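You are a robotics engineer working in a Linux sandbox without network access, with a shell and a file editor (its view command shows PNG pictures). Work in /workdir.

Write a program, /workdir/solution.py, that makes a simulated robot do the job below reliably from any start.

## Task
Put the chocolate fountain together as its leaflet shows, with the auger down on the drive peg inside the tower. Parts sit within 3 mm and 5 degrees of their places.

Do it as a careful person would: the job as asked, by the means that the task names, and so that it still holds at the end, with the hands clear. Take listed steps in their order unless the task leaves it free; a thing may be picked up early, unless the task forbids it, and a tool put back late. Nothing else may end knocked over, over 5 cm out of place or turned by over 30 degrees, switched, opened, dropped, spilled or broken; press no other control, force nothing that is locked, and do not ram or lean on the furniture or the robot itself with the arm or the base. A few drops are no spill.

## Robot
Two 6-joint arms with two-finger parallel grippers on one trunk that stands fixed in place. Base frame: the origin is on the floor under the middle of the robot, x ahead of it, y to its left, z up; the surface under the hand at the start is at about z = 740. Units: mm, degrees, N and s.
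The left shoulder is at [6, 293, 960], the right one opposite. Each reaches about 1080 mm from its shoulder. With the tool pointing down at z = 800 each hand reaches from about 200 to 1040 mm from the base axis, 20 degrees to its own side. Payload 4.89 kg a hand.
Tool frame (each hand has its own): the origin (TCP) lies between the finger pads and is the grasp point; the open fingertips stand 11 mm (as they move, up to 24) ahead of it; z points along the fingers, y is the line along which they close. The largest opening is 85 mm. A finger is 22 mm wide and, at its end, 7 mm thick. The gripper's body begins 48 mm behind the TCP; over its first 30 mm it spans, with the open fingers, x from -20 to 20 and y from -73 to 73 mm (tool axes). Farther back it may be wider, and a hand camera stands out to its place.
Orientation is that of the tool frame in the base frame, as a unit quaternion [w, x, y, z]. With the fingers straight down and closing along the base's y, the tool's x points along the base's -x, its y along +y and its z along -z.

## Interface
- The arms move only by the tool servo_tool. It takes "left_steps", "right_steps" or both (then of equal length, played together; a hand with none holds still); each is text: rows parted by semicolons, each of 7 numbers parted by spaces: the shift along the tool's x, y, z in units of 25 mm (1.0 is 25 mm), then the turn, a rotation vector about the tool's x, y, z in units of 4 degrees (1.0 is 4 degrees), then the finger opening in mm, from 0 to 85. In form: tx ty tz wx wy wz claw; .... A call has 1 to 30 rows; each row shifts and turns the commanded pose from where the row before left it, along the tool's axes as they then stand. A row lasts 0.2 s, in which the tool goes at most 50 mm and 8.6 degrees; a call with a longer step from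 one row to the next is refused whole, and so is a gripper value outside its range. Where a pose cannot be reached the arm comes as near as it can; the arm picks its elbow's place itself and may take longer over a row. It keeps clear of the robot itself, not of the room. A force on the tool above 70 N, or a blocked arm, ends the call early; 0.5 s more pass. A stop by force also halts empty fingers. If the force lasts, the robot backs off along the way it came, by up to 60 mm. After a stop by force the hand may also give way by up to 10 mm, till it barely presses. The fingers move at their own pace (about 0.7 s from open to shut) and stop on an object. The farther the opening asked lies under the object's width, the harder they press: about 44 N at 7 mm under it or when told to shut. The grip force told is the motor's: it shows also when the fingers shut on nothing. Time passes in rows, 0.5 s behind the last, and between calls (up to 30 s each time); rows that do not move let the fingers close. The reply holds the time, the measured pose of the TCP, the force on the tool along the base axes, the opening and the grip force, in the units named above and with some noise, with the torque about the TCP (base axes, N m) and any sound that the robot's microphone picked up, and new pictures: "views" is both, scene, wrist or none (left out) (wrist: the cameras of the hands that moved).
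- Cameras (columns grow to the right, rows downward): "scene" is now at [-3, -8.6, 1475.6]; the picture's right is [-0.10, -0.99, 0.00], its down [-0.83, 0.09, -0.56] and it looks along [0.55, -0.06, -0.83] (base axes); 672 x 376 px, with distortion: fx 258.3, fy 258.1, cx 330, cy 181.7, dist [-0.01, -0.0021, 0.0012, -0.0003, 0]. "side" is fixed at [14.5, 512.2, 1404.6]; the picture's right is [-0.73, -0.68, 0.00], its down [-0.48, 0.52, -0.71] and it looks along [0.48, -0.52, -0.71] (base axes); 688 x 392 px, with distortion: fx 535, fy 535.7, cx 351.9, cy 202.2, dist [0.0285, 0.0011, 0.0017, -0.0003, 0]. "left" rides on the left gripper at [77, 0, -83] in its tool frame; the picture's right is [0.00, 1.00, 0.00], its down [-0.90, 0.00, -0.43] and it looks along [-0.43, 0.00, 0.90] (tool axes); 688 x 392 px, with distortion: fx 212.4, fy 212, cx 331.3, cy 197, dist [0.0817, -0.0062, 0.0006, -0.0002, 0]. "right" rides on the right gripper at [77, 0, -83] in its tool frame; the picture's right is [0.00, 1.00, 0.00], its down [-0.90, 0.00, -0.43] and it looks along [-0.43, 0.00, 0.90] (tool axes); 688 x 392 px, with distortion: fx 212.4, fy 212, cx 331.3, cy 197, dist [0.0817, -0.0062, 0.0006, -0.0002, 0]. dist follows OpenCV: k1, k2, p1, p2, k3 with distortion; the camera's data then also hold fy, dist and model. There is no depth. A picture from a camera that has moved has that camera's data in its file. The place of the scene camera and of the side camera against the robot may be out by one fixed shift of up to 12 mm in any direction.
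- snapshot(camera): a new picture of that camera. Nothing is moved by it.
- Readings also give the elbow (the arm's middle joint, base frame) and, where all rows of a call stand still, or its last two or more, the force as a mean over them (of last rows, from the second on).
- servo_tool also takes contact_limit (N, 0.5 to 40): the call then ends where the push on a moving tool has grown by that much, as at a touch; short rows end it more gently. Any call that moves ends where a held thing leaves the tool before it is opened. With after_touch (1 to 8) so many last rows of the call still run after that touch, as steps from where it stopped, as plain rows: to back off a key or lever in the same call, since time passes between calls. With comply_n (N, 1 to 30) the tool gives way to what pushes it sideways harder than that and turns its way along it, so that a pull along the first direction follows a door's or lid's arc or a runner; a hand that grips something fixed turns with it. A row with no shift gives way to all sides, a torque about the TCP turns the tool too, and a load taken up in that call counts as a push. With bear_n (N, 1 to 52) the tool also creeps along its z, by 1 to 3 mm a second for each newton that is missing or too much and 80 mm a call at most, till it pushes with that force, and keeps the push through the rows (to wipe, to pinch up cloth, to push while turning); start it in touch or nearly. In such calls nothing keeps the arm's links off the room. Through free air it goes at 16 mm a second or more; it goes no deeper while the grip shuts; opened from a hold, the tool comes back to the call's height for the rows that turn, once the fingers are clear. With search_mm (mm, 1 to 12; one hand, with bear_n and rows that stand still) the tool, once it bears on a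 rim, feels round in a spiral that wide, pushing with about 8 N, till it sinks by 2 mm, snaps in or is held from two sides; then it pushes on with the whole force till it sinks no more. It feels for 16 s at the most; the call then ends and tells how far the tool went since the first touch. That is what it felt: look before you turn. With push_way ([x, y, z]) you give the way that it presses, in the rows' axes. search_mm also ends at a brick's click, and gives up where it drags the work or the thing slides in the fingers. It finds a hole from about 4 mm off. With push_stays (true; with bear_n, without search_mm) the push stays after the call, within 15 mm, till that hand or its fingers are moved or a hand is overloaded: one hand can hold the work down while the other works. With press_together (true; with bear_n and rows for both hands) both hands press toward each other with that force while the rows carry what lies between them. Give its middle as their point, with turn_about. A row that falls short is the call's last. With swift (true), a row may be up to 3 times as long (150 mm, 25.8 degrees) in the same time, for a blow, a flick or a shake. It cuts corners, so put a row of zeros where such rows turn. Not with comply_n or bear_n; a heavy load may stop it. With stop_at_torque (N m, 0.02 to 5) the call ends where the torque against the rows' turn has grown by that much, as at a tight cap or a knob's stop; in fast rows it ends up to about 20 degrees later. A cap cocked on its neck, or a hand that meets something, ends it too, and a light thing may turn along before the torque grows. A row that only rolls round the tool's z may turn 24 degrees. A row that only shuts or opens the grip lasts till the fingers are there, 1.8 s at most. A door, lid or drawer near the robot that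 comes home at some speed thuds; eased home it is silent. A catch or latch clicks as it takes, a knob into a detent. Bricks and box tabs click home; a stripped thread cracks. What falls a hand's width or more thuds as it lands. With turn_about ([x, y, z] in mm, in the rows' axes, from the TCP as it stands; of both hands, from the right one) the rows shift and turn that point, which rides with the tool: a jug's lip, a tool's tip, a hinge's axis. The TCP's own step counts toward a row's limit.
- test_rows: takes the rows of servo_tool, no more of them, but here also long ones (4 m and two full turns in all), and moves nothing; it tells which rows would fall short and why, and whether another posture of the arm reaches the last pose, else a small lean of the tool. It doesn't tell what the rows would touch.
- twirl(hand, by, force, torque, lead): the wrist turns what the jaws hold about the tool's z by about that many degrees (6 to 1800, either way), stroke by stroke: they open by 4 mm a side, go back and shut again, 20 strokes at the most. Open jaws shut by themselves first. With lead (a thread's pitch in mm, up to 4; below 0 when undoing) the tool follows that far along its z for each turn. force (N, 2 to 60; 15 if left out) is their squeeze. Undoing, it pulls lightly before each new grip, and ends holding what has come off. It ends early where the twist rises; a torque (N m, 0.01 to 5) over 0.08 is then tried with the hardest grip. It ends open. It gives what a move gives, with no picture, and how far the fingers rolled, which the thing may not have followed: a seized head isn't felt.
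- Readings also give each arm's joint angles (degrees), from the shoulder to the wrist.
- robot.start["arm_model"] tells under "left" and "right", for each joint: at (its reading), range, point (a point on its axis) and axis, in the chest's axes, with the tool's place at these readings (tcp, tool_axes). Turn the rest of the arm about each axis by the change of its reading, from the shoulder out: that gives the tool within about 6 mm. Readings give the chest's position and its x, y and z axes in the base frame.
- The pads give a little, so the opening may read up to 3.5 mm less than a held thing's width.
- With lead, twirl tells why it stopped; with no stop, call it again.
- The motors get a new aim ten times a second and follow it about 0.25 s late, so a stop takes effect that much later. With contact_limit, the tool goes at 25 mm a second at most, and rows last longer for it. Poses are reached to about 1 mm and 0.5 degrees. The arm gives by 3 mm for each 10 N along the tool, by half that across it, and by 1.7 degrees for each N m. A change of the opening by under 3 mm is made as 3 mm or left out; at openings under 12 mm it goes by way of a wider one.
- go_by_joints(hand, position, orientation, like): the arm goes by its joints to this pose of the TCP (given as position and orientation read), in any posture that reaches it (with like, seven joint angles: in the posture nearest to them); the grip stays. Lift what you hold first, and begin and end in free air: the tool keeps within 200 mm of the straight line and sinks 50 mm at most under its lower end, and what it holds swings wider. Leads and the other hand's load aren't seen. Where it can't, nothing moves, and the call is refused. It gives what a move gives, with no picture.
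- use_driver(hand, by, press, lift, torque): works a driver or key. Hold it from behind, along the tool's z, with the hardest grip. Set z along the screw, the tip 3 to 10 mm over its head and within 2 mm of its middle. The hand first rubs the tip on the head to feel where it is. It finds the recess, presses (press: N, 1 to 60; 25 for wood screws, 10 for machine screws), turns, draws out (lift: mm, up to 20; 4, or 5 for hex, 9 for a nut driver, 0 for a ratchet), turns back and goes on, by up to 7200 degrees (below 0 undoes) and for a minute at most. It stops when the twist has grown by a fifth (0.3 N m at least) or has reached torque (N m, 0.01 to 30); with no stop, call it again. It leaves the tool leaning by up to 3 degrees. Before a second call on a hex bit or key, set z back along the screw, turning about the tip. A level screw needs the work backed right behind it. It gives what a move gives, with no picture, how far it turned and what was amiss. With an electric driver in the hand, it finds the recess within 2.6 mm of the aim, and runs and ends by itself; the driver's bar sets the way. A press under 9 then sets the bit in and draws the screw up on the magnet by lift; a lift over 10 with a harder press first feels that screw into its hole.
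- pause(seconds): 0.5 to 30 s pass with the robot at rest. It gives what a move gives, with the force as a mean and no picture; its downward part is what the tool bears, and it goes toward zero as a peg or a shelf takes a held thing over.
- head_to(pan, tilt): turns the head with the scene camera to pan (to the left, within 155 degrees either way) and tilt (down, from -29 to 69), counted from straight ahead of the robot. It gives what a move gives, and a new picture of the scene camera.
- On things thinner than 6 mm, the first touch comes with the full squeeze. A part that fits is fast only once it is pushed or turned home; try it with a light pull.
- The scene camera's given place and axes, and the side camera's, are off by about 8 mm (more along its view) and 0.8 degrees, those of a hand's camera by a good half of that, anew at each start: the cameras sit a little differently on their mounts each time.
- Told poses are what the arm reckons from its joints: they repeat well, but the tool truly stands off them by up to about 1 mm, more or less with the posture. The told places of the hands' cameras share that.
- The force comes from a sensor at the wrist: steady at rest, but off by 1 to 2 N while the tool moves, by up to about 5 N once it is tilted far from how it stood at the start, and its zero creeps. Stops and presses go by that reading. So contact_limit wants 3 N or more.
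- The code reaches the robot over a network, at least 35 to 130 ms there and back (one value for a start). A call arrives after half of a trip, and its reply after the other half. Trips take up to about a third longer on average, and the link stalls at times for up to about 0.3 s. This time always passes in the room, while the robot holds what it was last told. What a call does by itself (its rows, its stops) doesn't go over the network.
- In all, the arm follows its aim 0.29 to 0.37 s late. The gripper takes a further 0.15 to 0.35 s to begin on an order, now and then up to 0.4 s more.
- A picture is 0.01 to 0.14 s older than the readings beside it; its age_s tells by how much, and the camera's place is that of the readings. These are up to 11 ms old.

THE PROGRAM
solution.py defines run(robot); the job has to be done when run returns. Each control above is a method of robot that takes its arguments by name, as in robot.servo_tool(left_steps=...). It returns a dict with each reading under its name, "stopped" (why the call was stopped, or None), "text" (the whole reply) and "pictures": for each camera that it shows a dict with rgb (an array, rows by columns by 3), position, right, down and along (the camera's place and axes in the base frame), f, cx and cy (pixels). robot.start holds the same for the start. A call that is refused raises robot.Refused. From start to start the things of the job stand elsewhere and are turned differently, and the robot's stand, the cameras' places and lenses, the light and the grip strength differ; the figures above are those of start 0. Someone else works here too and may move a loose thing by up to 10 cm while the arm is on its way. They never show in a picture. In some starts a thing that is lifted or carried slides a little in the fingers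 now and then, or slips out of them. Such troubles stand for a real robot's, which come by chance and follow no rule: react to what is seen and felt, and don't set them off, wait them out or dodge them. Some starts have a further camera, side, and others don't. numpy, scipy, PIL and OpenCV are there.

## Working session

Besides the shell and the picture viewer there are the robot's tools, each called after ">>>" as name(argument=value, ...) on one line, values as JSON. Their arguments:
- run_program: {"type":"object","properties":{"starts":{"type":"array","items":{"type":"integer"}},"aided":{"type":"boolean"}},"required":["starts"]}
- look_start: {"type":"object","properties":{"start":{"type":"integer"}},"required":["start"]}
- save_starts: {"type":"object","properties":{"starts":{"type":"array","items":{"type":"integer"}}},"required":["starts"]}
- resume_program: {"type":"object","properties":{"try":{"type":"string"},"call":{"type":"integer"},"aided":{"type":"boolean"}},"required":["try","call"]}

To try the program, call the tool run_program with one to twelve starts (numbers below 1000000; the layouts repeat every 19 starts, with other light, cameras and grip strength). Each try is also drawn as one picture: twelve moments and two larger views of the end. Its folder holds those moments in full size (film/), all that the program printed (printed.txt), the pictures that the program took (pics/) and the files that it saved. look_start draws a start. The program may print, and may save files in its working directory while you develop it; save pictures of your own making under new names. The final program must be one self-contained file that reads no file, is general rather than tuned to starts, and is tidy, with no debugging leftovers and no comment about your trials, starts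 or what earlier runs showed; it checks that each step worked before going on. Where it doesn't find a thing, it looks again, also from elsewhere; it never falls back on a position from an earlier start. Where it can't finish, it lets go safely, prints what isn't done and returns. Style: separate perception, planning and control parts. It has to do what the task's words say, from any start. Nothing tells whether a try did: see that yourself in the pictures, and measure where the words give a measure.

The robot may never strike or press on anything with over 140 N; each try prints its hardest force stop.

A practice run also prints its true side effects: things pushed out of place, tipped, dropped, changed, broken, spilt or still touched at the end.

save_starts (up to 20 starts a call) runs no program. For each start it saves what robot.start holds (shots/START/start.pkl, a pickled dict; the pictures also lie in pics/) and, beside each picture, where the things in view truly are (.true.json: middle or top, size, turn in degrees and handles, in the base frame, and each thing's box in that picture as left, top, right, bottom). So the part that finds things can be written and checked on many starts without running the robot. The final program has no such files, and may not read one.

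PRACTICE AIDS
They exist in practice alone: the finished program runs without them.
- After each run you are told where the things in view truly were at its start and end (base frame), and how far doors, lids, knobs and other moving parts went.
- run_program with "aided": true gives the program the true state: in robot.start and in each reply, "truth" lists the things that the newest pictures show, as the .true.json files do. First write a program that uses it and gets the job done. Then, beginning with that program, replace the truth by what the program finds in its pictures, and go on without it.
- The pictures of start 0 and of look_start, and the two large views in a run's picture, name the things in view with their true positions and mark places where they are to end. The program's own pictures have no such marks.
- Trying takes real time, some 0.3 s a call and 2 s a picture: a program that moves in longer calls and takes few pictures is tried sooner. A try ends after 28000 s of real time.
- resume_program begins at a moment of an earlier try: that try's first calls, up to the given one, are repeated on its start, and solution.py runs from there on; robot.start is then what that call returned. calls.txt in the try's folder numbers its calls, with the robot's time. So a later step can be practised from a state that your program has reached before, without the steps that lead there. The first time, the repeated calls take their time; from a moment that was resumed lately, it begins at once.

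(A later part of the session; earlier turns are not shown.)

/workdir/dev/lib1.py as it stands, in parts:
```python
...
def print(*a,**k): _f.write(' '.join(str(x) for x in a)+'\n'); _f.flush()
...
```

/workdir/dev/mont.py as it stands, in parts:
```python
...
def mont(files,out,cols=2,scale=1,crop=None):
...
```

```bash
cd /workdir; ls; ls dev runs; cat dev/lib0.py; cat dev/lib1.py
```

```text
dev
pics
runs
shots
solution.py
start0
dev:
e1.py
e2.py
e3.py
e4.py
e5.py
lib0.py
lib1.py
mont.py
showlog.py
v1.py
v2.py
v3.py
v4.py
v5.py
vis0.py

runs:
002_start1
003_start0
004_start0
005_start0
006_start1
006_start2
006_start3
006_start4
006_start5
006_start6
007_start13
007_start15
007_start16
import numpy as np, pickle, cv2
from scipy.spatial.transform import Rotation as Rot
DOWN=np.array([[-1.,0,0],[0,1,0],[0,0,-1]])
def Rz(a): return Rot.from_euler('z',a,degrees=True).as_matrix()
def Ry(a): return Rot.from_euler('y',a,degrees=True).as_matrix()
def Rx(a): return Rot.from_euler('x',a,degrees=True).as_matrix()
def q2R(q): return Rot.from_quat([q[1],q[2],q[3],q[0]]).as_matrix()
class Bot:
    def __init__(s,robot):
        s.r=robot; s.last=dict(robot.start); s.grip={h:min(85,robot.start[h+'_grip_width']) for h in ('left','right')}; s.log=[]
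    def pose(s,h): return np.array(s.last[h+'_position'],float),q2R(s.last[h+'_orientation'])
    def rows(s,h,p,R,grip,step=40,ang=7):
        p0,R0=s.pose(h); p=np.array(p,float)
        rv=Rot.from_matrix(R0.T@R).as_rotvec()
        n=max(1,int(np.ceil(max(np.linalg.norm(p-p0)/step,np.degrees(np.linalg.norm(rv))/ang))))
        out=[]
        for i in range(n):
            Ri=R0@Rot.from_rotvec(rv*i/n).as_matrix()
            out.append(list(Ri.T@(p-p0)/n/25)+list(np.degrees(rv)/n/4)+[grip])
        return out
    def play(s,h,rows,**kw):
        for k in range(0,len(rows),30):
            txt='; '.join(' '.join('%.4f'%v for v in r) for r in rows[k:k+30])
            r=s.r.servo_tool(**{h+'_steps':txt},**kw); s.last.update(r)
            if r['stopped']: print('STOP',r['stopped']); break
        return r
    def move(s,h,p,R,grip=None,step=40,ang=7,**kw):
        if grip is not None: s.grip[h]=grip
        r=s.play(h,s.rows(h,p,R,s.grip[h],step,ang),**kw)
        pp,RR=s.pose(h)
        print('move',h,np.round(p,1),'err',np.round(pp-p,1),round(np.degrees(Rot.from_matrix(RR.T@R).magnitude()),2),'F',r[h+'_wrist_force'],'w',r[h+'_grip_width'],'t',r['t'],r[h+'_joint angles'])
        return r
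    def setgrip(s,h,g):
        s.grip[h]=g; r=s.play(h,[[0]*6+[g]]*3); print('grip',g,r[h+'_grip_width'],r[h+'_gripper_force'],r[h+'_wrist_force']); return r
    def snap(s,c,tag=''):
        r=s.r.snapshot(camera=c); s.last.update(r)
        s.log.append(dict(tag=tag,cam=c,pic=r['pictures'][c],state={k:v for k,v in s.last.items() if k not in('pictures','arm_model')}))
        pickle.dump(s.log,open('log.pkl','wb'))
        return r
def cam_pose(target,dist,yaw,pitch):
    """tool pose so that the hand camera looks at target; pitch: camera's angle from straight down"""
    R=Rz(yaw)@Ry(-(pitch-25.6))@DOWN
    al=R@np.array([-0.432,0,0.902]); c=np.array(target,float)-dist*al
    return c-R@np.array([77,0,-83.]),R
import numpy as np, pickle, cv2
from scipy.spatial.transform import Rotation as Rot
DOWN=np.array([[-1.,0,0],[0,1,0],[0,0,-1]])
def Rz(a): return Rot.from_euler('z',a,degrees=True).as_matrix()
def Ry(a): return Rot.from_euler('y',a,degrees=True).as_matrix()
def Rx(a): return Rot.from_euler('x',a,degrees=True).as_matrix()
def q2R(q): return Rot.from_quat([q[1],q[2],q[3],q[0]]).as_matrix()
class Bot:
    def __init__(s,robot):
        s.r=robot; s.last=dict(robot.start); s.grip={h:min(85,robot.start[h+'_grip_width']) for h in ('left','right')}; s.log=[]
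    def pose(s,h): return np.array(s.last[h+'_position'],float),q2R(s.last[h+'_orientation'])
    def rows(s,h,p,R,grip,step=40,ang=7):
        p0,R0=s.pose(h); p=np.array(p,float)
        rv=Rot.from_matrix(R0.T@R).as_rotvec()
        n=max(1,int(np.ceil(max(np.linalg.norm(p-p0)/step,np.degrees(np.linalg.norm(rv))/ang))))
        out=[]
        for i in range(n):
            Ri=R0@Rot.from_rotvec(rv*i/n).as_matrix()
            out.append(list(Ri.T@(p-p0)/n/25)+list(np.degrees(rv)/n/4)+[grip])
        return out
    def play(s,h,rows,**kw):
        for k in range(0,len(rows),30):
            txt='; '.join(' '.join('%.4f'%v for v in r) for r in rows[k:k+30])
            r=s.r.servo_tool(**{h+'_steps':txt},**kw); s.last.update(r)
            if r['stopped']: print('STOP',r['stopped']); break
        return r
    def move(s,h,p,R,grip=None,step=40,ang=7,**kw):
        if grip is not None: s.grip[h]=grip
        r=s.play(h,s.rows(h,p,R,s.grip[h],step,ang),**kw)
        pp,RR=s.pose(h)
        print('move',h,np.round(p,1),'err',np.round(pp-p,1),round(np.degrees(Rot.from_matrix(RR.T@R).magnitude()),2),'F',r[h+'_wrist_force'],'w',r[h+'_grip_width'],'t',r['t'],r[h+'_joint angles'])
        return r
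    def setgrip(s,h,g):
        s.grip[h]=g; r=s.play(h,[[0]*6+[g]]*3); print('grip',g,r[h+'_grip_width'],r[h+'_gripper_force'],r[h+'_wrist_force']); return r
    def snap(s,c,tag=''):
        r=s.r.snapshot(camera=c); s.last.update(r)
        s.log.append(dict(tag=tag,cam=c,pic=r['pictures'][c],state={k:v for k,v in s.last.items() if k not in('pictures','arm_model')}))
        pickle.dump(s.log,open('log.pkl','wb'))
        return r
def cam_pose(target,dist,yaw,pitch):
    """tool pose so that the hand camera looks at target; pitch: camera's angle from straight down"""
    R=Rz(yaw)@Ry(-(pitch-25.6))@DOWN
    al=R@np.array([-0.432,0,0.902]); c=np.array(target,float)-dist*al
    return c-R@np.array([77,0,-83.]),R
import io
def tr(b,name):
    for t in b.last.get('truth',[]):
        if name in t['name']: return t
def short(t): return None if t is None else (t['centre'],t['yaw'],t['tilt'],t['foot_top_z'])
class Bot2(Bot):
    def __init__(s,robot):
        Bot.__init__(s,robot); s.cmd={h:s.pose(h) for h in('left','right')}
    def go(s,h,p,R,grip=None,step=40,ang=7,say=False,**kw):
        if grip is not None: s.grip[h]=grip
        p0,R0=s.cmd[h]; p=np.array(p,float)
        rv=Rot.from_matrix(R0.T@R).as_rotvec()
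        n=max(1,int(np.ceil(max(np.linalg.norm(p-p0)/step,np.degrees(np.linalg.norm(rv))/ang))))
        rows=[list((R0@Rot.from_rotvec(rv*i/n).as_matrix()).T@(p-p0)/n/25)+list(np.degrees(rv)/n/4)+[s.grip[h]] for i in range(n)]
        r=s.play(h,rows,**kw)
        pp,RR=s.pose(h)
        s.cmd[h]=(p,R) if not r['stopped'] and np.linalg.norm(pp-p)<4 else (pp,RR)
        if say or np.linalg.norm(pp-p)>2: print('go',h,np.round(p,1),'err',np.round(pp-p,1),np.degrees(Rot.from_matrix(RR@R.T).as_rotvec()).round(2),'w',r[h+'_grip_width'],'t',r['t'])
        return r
    def snap(s,c,tag=''):
        r=s.r.snapshot(camera=c); s.last.update(r)
        s.log.append(dict(tag=tag,cam=c,pic=r['pictures'][c],state={k:v for k,v in s.last.items() if k not in('pictures','arm_model')}))
        return r
def run(robot):
    b=Bot2(robot)
    for c,p in robot.start['pictures'].items(): b.log.append(dict(tag='start',cam=c,pic=p,state={k:v for k,v in robot.start.items() if k!='pictures'}))
    try: main(b,robot)
    finally: pickle.dump(b.log,open('log.pkl','wb'))

_f=open('dbg.txt','w')
def print(*a,**k): _f.write(' '.join(str(x) for x in a)+'\n'); _f.flush()
def said(r): return [l for l in r['text'].split('\n') if not l.startswith(('t:','left_','right_','chest','head','left joints','right joints'))]
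```

```bash
cd /workdir; cat dev/vis0.py; cat dev/v2.py; cat dev/mont.py dev/showlog.py; cat dev/e5.py
```

```text
import numpy as np, cv2, pickle
from scipy.spatial.transform import Rotation as Rot
from scipy.optimize import least_squares
class View:
    def __init__(s,pic,corr=np.zeros(6)):
        s.pic=pic; s.rgb=pic['rgb']; s.gray=s.rgb.astype(np.float32).mean(2)
        s.R0=np.column_stack([pic['right'],pic['down'],pic['along']]); u,_,vt=np.linalg.svd(s.R0); s.R0=u@vt
        s.p0=np.array(pic['position'],float); s.set(corr)
    def set(s,c):
        s.R=s.R0@Rot.from_rotvec(np.radians(c[3:])).as_matrix(); s.p=s.p0+s.R0@c[:3]
    def project(s,P):
        q=(np.asarray(P,float)-s.p)@s.R; z=np.maximum(q[...,2],1e-3); x=q[...,0]/z; y=q[...,1]/z
        k1,k2,p1,p2,k3=s.pic['dist']; r2=np.minimum(x*x+y*y,6); f=1+r2*(k1+r2*(k2+r2*k3))
        return np.stack([s.pic['f']*(x*f+2*p1*x*y+p2*(r2+2*x*x))+s.pic['cx'],s.pic['fy']*(y*f+p1*(r2+2*y*y)+2*p2*x*y)+s.pic['cy']],-1)
    def sample(s,uv,im=None):
        im=s.gray if im is None else im
        return cv2.remap(im,uv[...,0].astype(np.float32),uv[...,1].astype(np.float32),cv2.INTER_CUBIC,borderMode=cv2.BORDER_REPLICATE)
def circ(c,r,z,th): return np.stack([c[0]+r*np.cos(th),c[1]+r*np.sin(th),np.full_like(th,z)],-1)
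def edges(v,c,r,z,pol,rng=3,n=72,arc=None):
    th=np.linspace(0,2*np.pi,n,endpoint=False)
    if arc is not None:
        a=np.arctan2(*(v.p[:2]-c[:2])[::-1]); rho=np.linalg.norm(v.p[:2]-c[:2])
        th=th[arc(rho*np.cos(th-a)-r)]
    if len(th)==0: return th,np.zeros((0,2)),np.zeros((0,2))
    uv=v.project(circ(c,r,z,th)); t=v.project(circ(c,r,z,th+0.01))-uv; t/=np.linalg.norm(t,axis=1)[:,None]
    nn=np.stack([t[:,1],-t[:,0]],1); o=v.project(circ(c,r+1,z,th))-uv; nn*=np.sign((nn*o).sum(1))[:,None]
    s=np.arange(-rng,rng+0.01,0.25)
    prof=sum(v.sample(uv[:,None]+nn[:,None]*s[None,:,None]+t[:,None]*k) for k in(-1,0,1))/3
    g=(prof[:,4:]-prof[:,:-4]); g=g*pol if pol else np.abs(g); ss=s[2:-2]
    i=np.clip(g.argmax(1),1,len(ss)-2); k=np.arange(len(th)); a,b,cc=g[k,i-1],g[k,i],g[k,i+1]
    d=ss[i]+0.25*np.clip((a-cc)/(2*(a-2*b+cc)-1e-9),-1,1)
    ok=(b>8)&(b>=a)&(b>=cc)&(uv[:,1]<230)&(uv[:,1]>3)&(uv[:,0]>3)&(uv[:,0]<684)
    return th[ok],(uv+nn*d[:,None])[ok],nn[ok]
def rzmap(views,c,rs,zs):
    th=np.linspace(0,2*np.pi,120,endpoint=False); out=np.zeros((len(zs),len(rs),3))
    for j,z in enumerate(zs):
        for v in views:
            P=np.stack([circ(c,r,z,th) for r in np.r_[rs,rs[-1]+rs[1]-rs[0]]-(rs[1]-rs[0])/2]); uv=v.project(P); g=np.diff(v.sample(uv),axis=0)*(uv[1:,:,1]<235)
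            g=np.sign(g)*np.sqrt(np.abs(g))
            out[j,:,2]+=np.maximum(g,0).mean(1); out[j,:,0]+=np.maximum(-g,0).mean(1)
    return out
import sys; sys.path.insert(0,'/workdir/dev')
from vis0 import *
from mont import mont
L=pickle.load(open('runs/004_start0/log.pkl','rb'))
res={}
for h in('left','right'):
    V=[View(l['pic']) for l in L if l['cam']==h and 'base' in l['tag']]
    F=[(94,834,-1,None),(30,822,1,lambda d:d<0),(25.5,808,-1,lambda d:d<0),(30,808,1,lambda d:d>3),(25.5,820,-1,lambda d:d>3)]
    x=np.r_[np.zeros(6),467,13,[v for f in F for v in f[:2]]]
    for it in range(6):
        obs=[]
        for v in V:
            v.set(x[:6])
            for k,f in enumerate(F): obs.append((v,k,*edges(v,x[6:8],x[8+2*k],x[9+2*k],f[2],rng=7 if it<2 else 3,arc=f[3])))
        def fun(x):
            r=[]
            for v in V: v.set(x[:6])
            for v,k,th,uv,nn in obs: r.append(((v.project(circ(x[6:8],94 if k==0 else x[8+2*k],x[9+2*k],th))-uv)*nn).sum(1))
            return np.concatenate(r)
        s=least_squares(fun,x,loss='cauchy',f_scale=0.5); x=s.x
    np.set_printoptions(suppress=True,linewidth=200)
    print(h,np.round(x,2),np.median(np.abs(s.fun)),len(s.fun)); res[h]=x[:6]
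    for l in L[::2]:
        if l['cam']==h:
            q=l['state'][h+'_orientation']; Rt=Rot.from_quat([*q[1:],q[0]]).as_matrix(); v=View(l['pic']); a=Rt.T@(v.p-l['state'][h+'_position']); v.set(x[:6])
            print(' told',a.round(1),end='')
    print()
pickle.dump(res,open('/tmp/corr0.pkl','wb'))
ims=[]
for name,c,zr,rm in(('base',(467,13),(795,845),50),('large',(370,243),(735,790),70),('small',(402,-202),(735,790),55),('crown',(636,-60),(735,790),35),('tower',(638,-244),(735,885),30)):
    V=[View(l['pic'],res[l['cam']]) for l in L if name in l['tag']]
    f={'base':(25.3,808,-1),'large':(23,775,1),'small':(19,770,1),'crown':(28,768,-1),'tower':(18,876,-1)}[name]
    v=V[0]; c=np.array(c,float)
    for it in range(3):
        th,uv,nn=edges(v,c,f[0],f[1],f[2],4)
        s=least_squares(lambda x:((v.project(circ(x,x[2],f[1],th))-uv)*nn).sum(1),[*c,f[0]],loss='cauchy'); c=s.x[:2]
    print(name,s.x)
    rs=np.arange(0,rm,0.25); zs=np.arange(zr[1],zr[0],-0.25)
    m=rzmap(V,c,rs,zs); m=np.clip((m/m.max())**1.5*255,0,255).astype(np.uint8)
    k=2 if name!='tower' else 1.5
    m=cv2.resize(m,None,fx=2,fy=k)
    for z in range(zr[0],zr[1],5):
        y=int((zr[1]-z)*4*k); m[min(y,len(m)-1),:]=np.maximum(m[min(y,len(m)-1),:],(0,70,0)); cv2.putText(m,str(z),(0,y),0,0.35,(0,255,0))
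    for r in range(0,rm,5):
        m[:,r*8]=np.maximum(m[:,r*8],(0,70,0)); cv2.putText(m,str(r),(r*8,10),0,0.35,(0,255,0))
    ims.append(m)
mont(ims[:4],'/tmp/a.png',2)
a=cv2.imread('/tmp/a.png'); t=ims[4]; H=max(len(a),len(t))
cv2.imwrite('/tmp/a.png',np.hstack([cv2.copyMakeBorder(i,0,H-len(i),0,0,0) for i in(a,t)]))
import sys,cv2,numpy as np,glob
def mont(files,out,cols=2,scale=1,crop=None):
    ims=[]
    for f in files:
        im=cv2.imread(f) if isinstance(f,str) else f
        if crop: im=im[crop[1]:crop[3],crop[0]:crop[2]]
        im=cv2.resize(im,None,fx=scale,fy=scale,interpolation=cv2.INTER_CUBIC)
        if isinstance(f,str): cv2.putText(im,f.split('/')[-1],(5,15),0,0.5,(0,255,255),1)
        ims.append(im)
    H=max(i.shape[0] for i in ims);W=max(i.shape[1] for i in ims)
    ims=[cv2.copyMakeBorder(i,0,H-i.shape[0],0,W-i.shape[1],0) for i in ims]
    while len(ims)%cols: ims.append(ims[0]*0)
    cv2.imwrite(out,np.vstack([np.hstack(ims[j:j+cols]) for j in range(0,len(ims),cols)]))
if __name__=='__main__':
    mont(sys.argv[4:],sys.argv[1],int(sys.argv[2]),float(sys.argv[3]))
import pickle,cv2,numpy as np,sys
sys.path.insert(0,'/workdir/dev')
from mont import mont
L=pickle.load(open(sys.argv[1]+'/log.pkl','rb'))
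keys=sys.argv[3:]; ims=[]
for i,l in enumerate(L):
    if keys and not any(k in l['tag'] or k==str(i) for k in keys): continue
    im=l['pic']['rgb'][:,:,::-1][:,170:500].copy()
    cv2.putText(im,str(i)+' '+l['tag'],(5,380),0,0.5,(0,255,255),1); ims.append(im)
mont(ims,'/tmp/a.png',int(sys.argv[2]))
def main(b,robot):
    T={t['name']:t for t in robot.start['truth']}
    C=lambda n:np.array(T[n]['centre'])
    BASE='chocolate fountain base'; bx,by=C(BASE)[:2]
    home={'left':[500,max(by+420,350),1100],'right':list(b.pose('right')[0][:2])+[1100]}
    for h,sg in(('left',1),('right',-1)):
        b.go(h,[*b.pose(h)[0][:2],1080],DOWN)
        for dx,dy in((-80,220),(120,220),(120,0)):
            b.go(h,[max(bx+dx,380),by+sg*dy,1060],DOWN); b.snap(h,'survey')
        for pitch,yaw,d in((25,0,290),(25,70,225),(25,-70,225),(0,0,225),(42,0,235),(25,0,215)):
            p,R=cam_pose([*C(BASE)[:2],815],d,yaw,pitch)
            b.go(h,p,R); b.snap(h,'calib')
        if h=='left':
            a=C('white auger'); u=(a[:2]-[bx,by])/np.linalg.norm(a[:2]-[bx,by])
            for d in(0,50,100):
                b.go(h,[a[0]+77+d*u[0],a[1]+d*u[1],915],DOWN); b.snap(h,'auger above')
        b.go(h,[bx,by,1080],DOWN); b.go(h,home[h],DOWN)
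```

```bash
cd /workdir; cat runs/007_start*/dbg.txt; python -c "
import pickle,cv2,sys
sys.path.insert(0,'dev')
from mont import mont
ims=[]
for s in (13,15,16):
    L=pickle.load(open(f'runs/007_start{s}/log.pkl','rb'))
    for l in L:
        if 'auger' in l['tag']: ims.append(cv2.resize(l['pic']['rgb'][0:240,170:500,::-1],None,fx=1.6,fy=1.6))
mont(ims,'/tmp/a.png',3)
L=pickle.load(open(f'runs/007_start13/log.pkl','rb'))
import pprint
pprint.pprint(L[0]['state']['truth'],width=220,compact=True)
pprint.pprint(L[0]['state']['arm_model'],width=220,compact=True)
"
```

```text
go left [565.3 223.9 915. ] err [ 0.7 -1.4 -1.3] [-0.23  0.   -0.34] w 85.1 t 29.2
go left [ 546. -165. 1080.] err [-0.9 -1.8 -1.3] [ 0.23  0.11 -0.23] w 85.1 t 32.2
go left [ 500.  350. 1100.] err [ 0.3 -1.2 -1.8] [-0.34  0.11 -0.34] w 85.1 t 35.5
[{'centre': [546.0, -165.0, 787.0], 'foot_top_z': [740.0, 834.0], 'name': 'chocolate fountain base', 'size': [188.0, 188.0, 94.0], 'tilt': 0, 'yaw': 98.0},
 {'centre': [503.0, 125.0, 754.0], 'foot_top_z': [734.0, 775.0], 'name': 'white auger', 'size': [31.0, 31.0, 134.0], 'tilt': 90, 'yaw': -123.0},
 {'centre': [387.0, -109.0, 808.0], 'foot_top_z': [740.0, 876.0], 'name': 'fountain tower', 'size': [50.0, 50.0, 136.0], 'tilt': 0, 'yaw': 26.0},
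 {'centre': [432.0, 60.0, 761.0], 'foot_top_z': [740.0, 782.0], 'name': 'large fountain tier', 'size': [132.0, 132.0, 42.0], 'tilt': 0, 'yaw': -44.0},
 {'centre': [479.0, -441.0, 758.0], 'foot_top_z': [740.0, 776.0], 'name': 'small fountain tier', 'size': [100.0, 100.0, 36.0], 'tilt': 0, 'yaw': -82.0},
 {'centre': [541.0, -330.0, 754.0], 'foot_top_z': [740.0, 768.0], 'name': 'fountain crown', 'size': [56.0, 56.0, 28.0], 'tilt': 0, 'yaw': -166.0},
 {'centre': [646.0, 98.0, 754.0], 'foot_top_z': [740.0, 768.0], 'name': 'drying peg', 'size': [72.0, 72.0, 28.0], 'tilt': 0, 'yaw': -100.0}]
{'left': {'at': [35.97, 15.79, 0.0, 77.46, 93.17, 90.05, 36.03],
          'axis': [[0.0, 0.0, -1.0], [0.5873, 0.8094, 0.0], [0.0, 0.0, 0.0], [0.5873, 0.8094, 0.0], [-0.5873, -0.8094, 0.0], [0.8094, -0.5873, -0.0015], [0.0008, -0.0016, 1.0]],
          'point': [[60.0, 420.0, 0.0], [-21.0, 308.3, 0.0], [-21.0, 308.3, 0.0], [149.5, 346.4, 409.0], [466.3, 116.6, 386.7], [391.7, 13.8, 386.7], [472.5, -44.8, 286.6]],
          'range': [[-170.0, 170.0], [-95.0, 112.0], [0.0, 0.0], [2.0, 164.0], [-66.0, 273.0], [-170.0, 170.0], [-175.0, 175.0]],
          'slides': [False, False, False, False, False, False, False],
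          'tcp': [472.4, -44.6, 144.5],
          'tool_axes': [[-1.0, -0.0011, 0.0008], [-0.0011, 1.0, 0.0016], [-0.0008, 0.0016, -1.0]]},
 'right': {'at': [-34.06, -22.47, 0.0, 117.58, 95.12, 90.03, -34.14],
           'axis': [[0.0, 0.0, 1.0], [0.56, 0.8285, 0.0], [0.0, 0.0, 0.0], [0.56, 0.8285, 0.0], [-0.56, -0.8285, 0.0], [-0.8285, 0.56, -0.0002], [-0.0002, -0.0006, -1.0]],
           'point': [[60.0, -420.0, 0.0], [137.3, -305.7, 0.0], [137.3, -305.7, 0.0], [-70.6, -323.3, 392.7], [252.8, -541.9, 357.8], [324.0, -436.7, 357.8], [406.8, -492.8, 257.8]],
           'range': [[-170.0, 170.0], [-95.0, 112.0], [0.0, 0.0], [2.0, 164.0], [-66.0, 273.0], [-170.0, 170.0], [-175.0, 175.0]],
           'slides': [False, False, False, False, False, False, False],
           'tcp': [406.8, -492.8, 115.8],
           'tool_axes': [[-1.0, -0.0013, 0.0002], [-0.0013, 1.0, -0.0006], [-0.0002, -0.0006, -1.0]]}}
```

View /tmp/a.png

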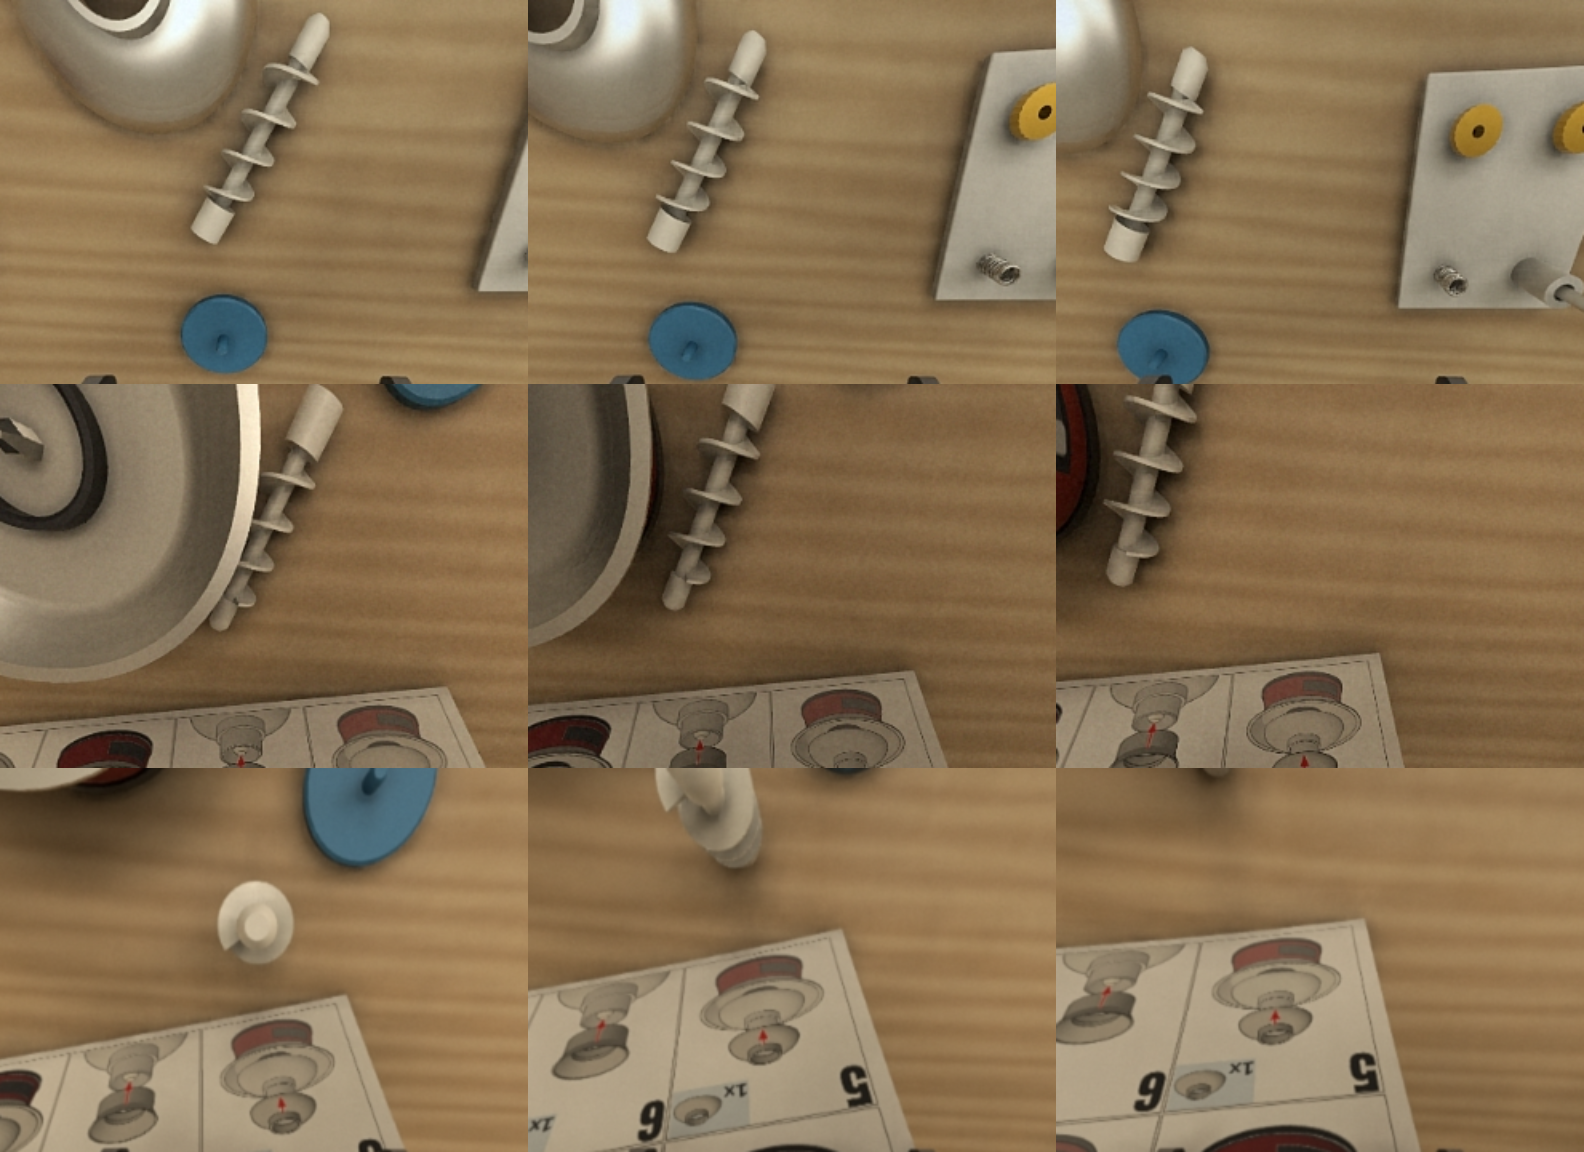

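```bash
cd /workdir; python -c "
import pickle,json,glob,numpy as np
for n in range(19):
    T={}
    for f in glob.glob(f'shots/{n}/pics/*.true.json'):
        j=json.load(open(f))
        for t in (j if isinstance(j,list) else j.get('things',j)): T[t['name']]=t
    s=pickle.load(open(f'shots/{n}/start.pkl','rb'))
    o=[]
    for k in ('chocolate fountain base','white auger','fountain tower','large fountain tier','small fountain tier','fountain crown','drying peg'):
        t=T.get(k)
        o.append('-' if t is None else '%d,%d'%tuple(t['centre'][:2])+(' z%d t%d y%d'%(t['centre'][2],t['tilt'],t['yaw']) if 'auger' in k else ''))
    print(n,' | '.join(o),'| L',np.round(s['left_position']).astype(int),'R',np.round(s['right_position']).astype(int),'side' in s['pictures'], [k for k in T if k not in ('chocolate fountain base','white auger','fountain tower','large fountain tier','small fountain tier','fountain crown','drying peg')])
"
python dev/mont.py /tmp/a.png 3 0.9 $(for n in 0 3 5 7 9 11 12 14 15 16 17 18; do ls shots/$n/pics/*scene.png; done)
```

```text
0 467,13 | 480,171 z807 t0 y154 | 638,-244 | 370,243 | 402,-202 | 636,-60 | 555,170 | L [ 557   63 1098] R [ 586 -340 1022] True ['fountain leaflet']
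1 581,-56 | 759,11 z807 t0 y169 | 734,-96 | 537,231 | 647,-359 | 520,-214 | 705,120 | L [ 552   93 1091] R [ 617 -477 1067] True ['brass thumb nut', 'piston rod', 'coil spring']
2 578,-74 | 441,-1 z807 t0 y54 | 730,-180 | 529,152 | 526,-258 | 694,-314 | 655,120 | L [ 556   74 1051] R [ 665 -408 1094] True ['fountain leaflet', 'brass thumb nut', 'coil spring', 'piston rod', 'white parts board']
3 625,0 | 692,279 z807 t0 y168 | 479,17 | 523,241 | 624,-301 | 683,-161 | 705,170 | L [ 587  120 1070] R [ 670 -399 1067] True ['brass thumb nut', 'fountain leaflet', 'piston rod', 'coil spring']
4 669,-51 | 843,111 z807 t0 y129 | 822,-56 | 599,237 | 593,-286 | 745,-249 | 755,120 | L [ 534  171 1097] R [ 659 -341 1012] True ['brass thumb nut', 'piston rod', 'coil spring', 'white parts board']
5 583,-30 | 669,207 z754 t90 y51 | 691,-195 | 550,249 | 512,-267 | 696,-343 | 655,120 | L [ 546  129 1028] R [ 517 -346 1034] True ['brass thumb nut', 'piston rod', 'coil spring', 'fountain leaflet', 'white parts board']
6 441,19 | 624,68 z817 t0 y-135 | 529,-244 | 409,221 | 400,-152 | 621,-127 | 609,42 | L [ 537  160 1028] R [ 600 -404 1082] True ['fountain leaflet', 'coil spring', 'piston rod', 'brass thumb nut', 'white parts board']
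7 492,13 | 408,-125 z807 t0 y-17 | 612,-166 | 409,231 | 413,-242 | 646,-65 | 555,170 | L [ 548  120 1077] R [ 469 -307 1022] True ['fountain leaflet', 'piston rod', 'coil spring']
8 571,-76 | 486,-223 z807 t0 y85 | 749,-65 | 487,171 | 706,-352 | 485,-316 | 655,70 | L [ 546  126 1062] R [ 528 -403 1043] True ['piston rod', 'brass thumb nut', 'coil spring', 'white parts board']
9 577,-2 | 755,14 z807 t0 y152 | 758,-164 | 557,227 | 482,-264 | 608,-212 | 705,170 | L [ 548  116 1020] R [ 580 -389 1116] True ['brass thumb nut', 'coil spring', 'piston rod', 'white parts board']
10 494,19 | 711,198 z807 t0 y0 | 684,51 | 456,258 | 486,-181 | 557,-332 | 605,170 | L [ 517  216 1043] R [ 563 -280 1102] True ['piston rod', 'coil spring', 'brass thumb nut', 'white parts board']
11 557,17 | 717,-182 z807 t0 y-3 | 767,-55 | 505,271 | 593,-258 | 516,-142 | 655,170 | L [ 539  155 1055] R [ 517 -298 1080] True ['brass thumb nut', 'piston rod', 'coil spring', 'white parts board']
12 505,-79 | 657,-176 z807 t0 y-19 | 590,-302 | 454,197 | 433,-262 | 599,-421 | 605,70 | L [ 474   10 1104] R [ 528 -554 1053] True []
13 546,-165 | 503,125 z754 t90 y-123 | 387,-109 | 432,60 | 479,-441 | 541,-330 | 646,98 | L [ 472  -44 1105] R [ 407 -493 1076] True []
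14 585,-40 | 732,97 z807 t0 y68 | 516,-221 | 482,185 | 629,-348 | 663,-227 | 655,120 | L [ 559   42 1066] R [ 620 -450 1055] True ['fountain leaflet', 'coil spring']
15 586,-61 | 614,36 z754 t90 y-118 | 606,-215 | 371,100 | 451,-259 | 581,-347 | 522,127 | L [ 554   81 1077] R [ 569 -429 1042] True ['fountain leaflet', 'piston rod', 'coil spring', 'brass thumb nut']
16 387,17 | 523,108 z807 t0 y124 | 495,-315 | 302,242 | 323,-176 | 400,-328 | 455,170 | L [ 638  140 1058] R [ 491 -347 1028] True ['fountain leaflet']
17 577,-10 | 780,256 z807 t0 y64 | 641,-296 | 550,195 | 528,-213 | 780,-202 | 705,170 | L [ 541  145 1046] R [ 574 -332 1067] True ['brass thumb nut', 'piston rod', 'coil spring', 'white parts board']
18 465,-30 | 661,-16 z807 t0 y164 | 642,65 | 453,252 | 449,-268 | 558,-232 | 605,170 | L [ 534  173 1095] R [ 636 -406 1064] True ['piston rod', 'coil spring', 'brass thumb nut', 'white parts board']
```

View /tmp/a.png

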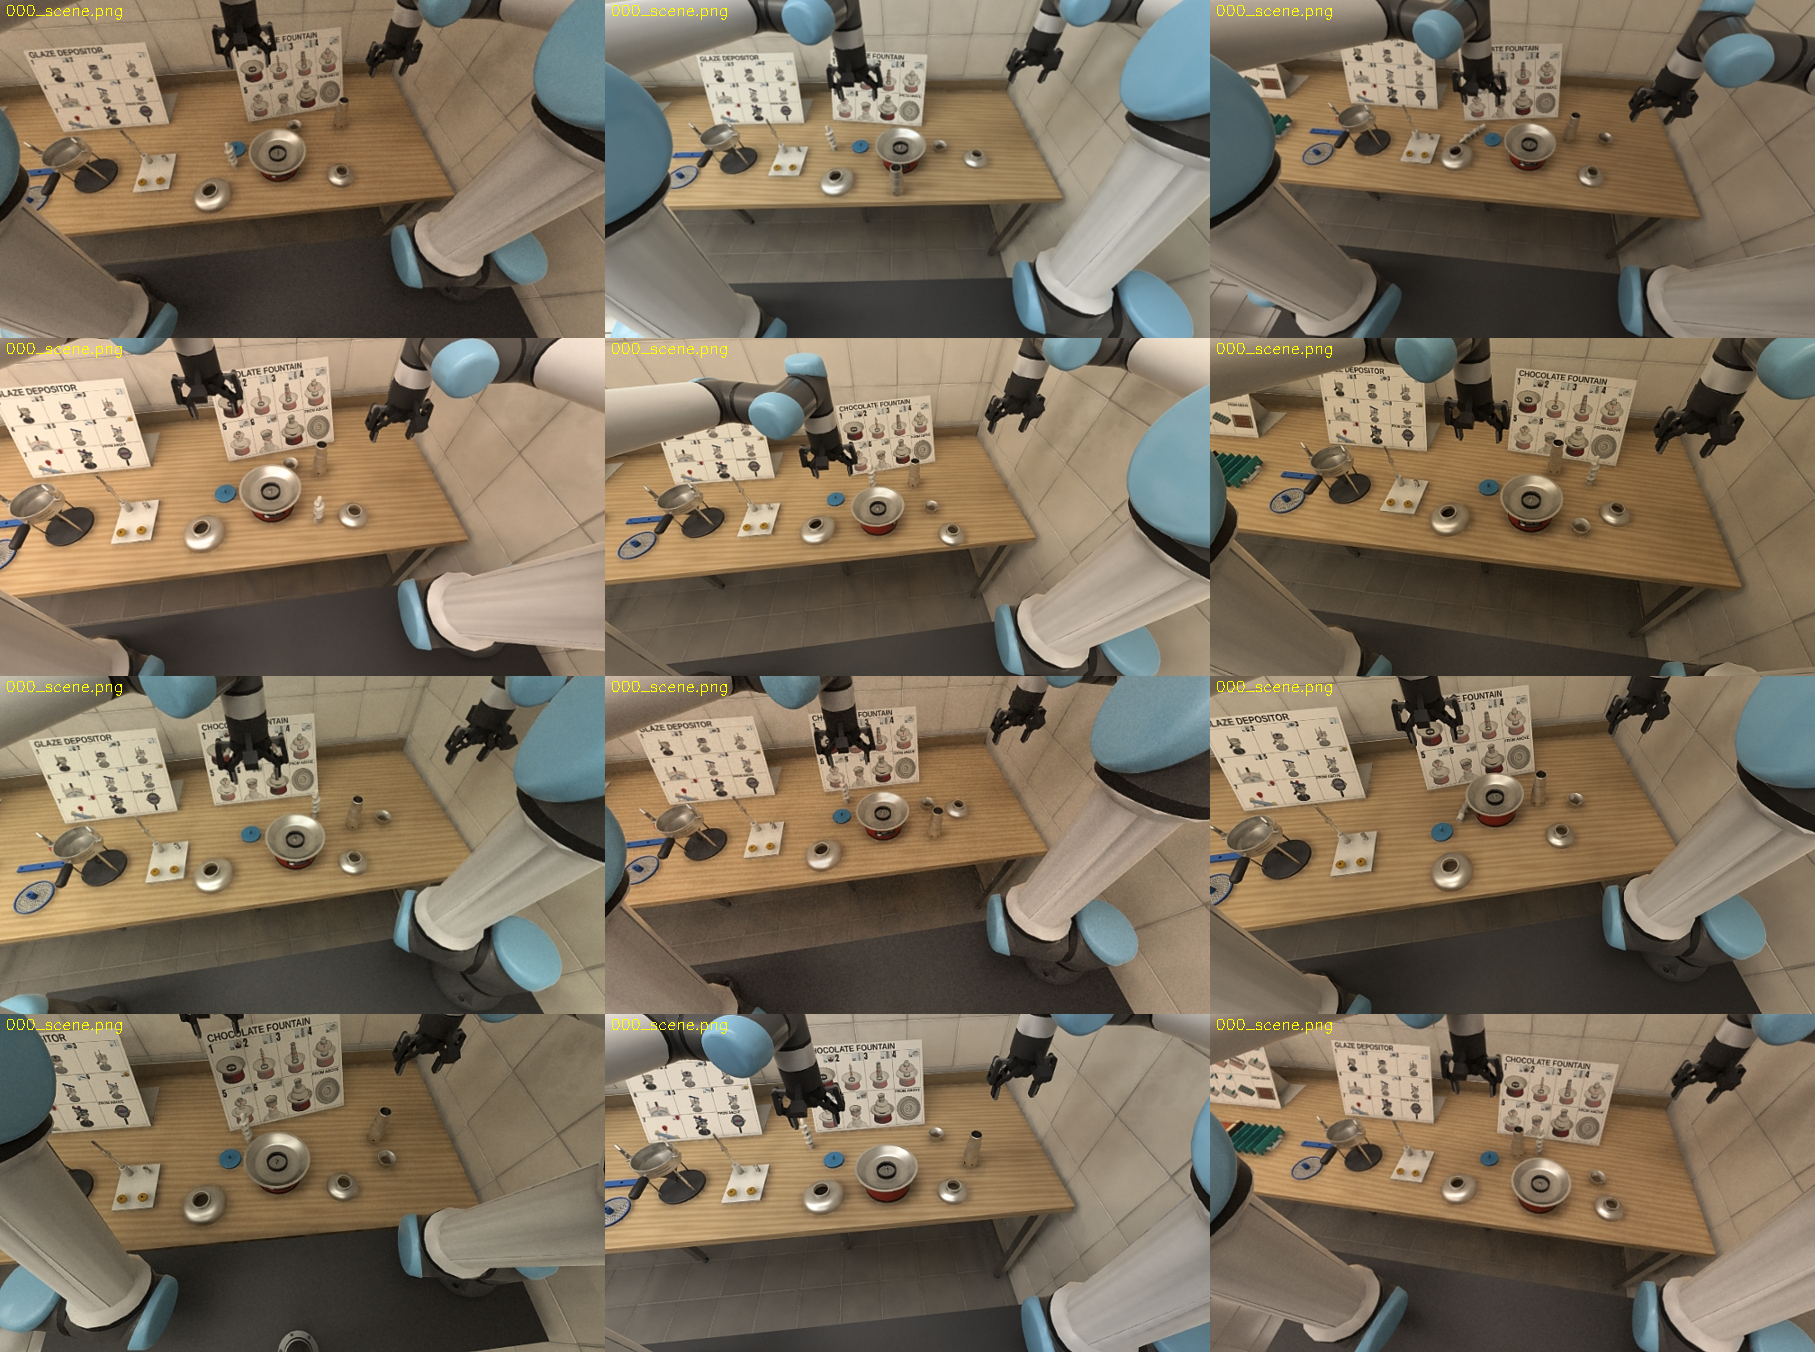

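```bash
cd /workdir; python -c "
import pickle,cv2,sys,numpy as np
sys.path.insert(0,'dev')
from mont import mont
ims=[]
L=pickle.load(open(f'runs/006_start4/log.pkl','rb'))
for l in L:
    if 'survey' in l['tag']:
        im=l['pic']['rgb'][:260,100:570]; f=cv2.GaussianBlur(im.astype(np.float32),(0,0),0.8)+4
        c=np.log(f[...,0]/f[...,2])
        ims.append(np.hstack([im[:,:,::-1],cv2.applyColorMap(np.clip(c*300,0,255).astype(np.uint8),cv2.COLORMAP_JET)]))
mont(ims,'/tmp/a.png',2)
"
```

```text
(no output)
```

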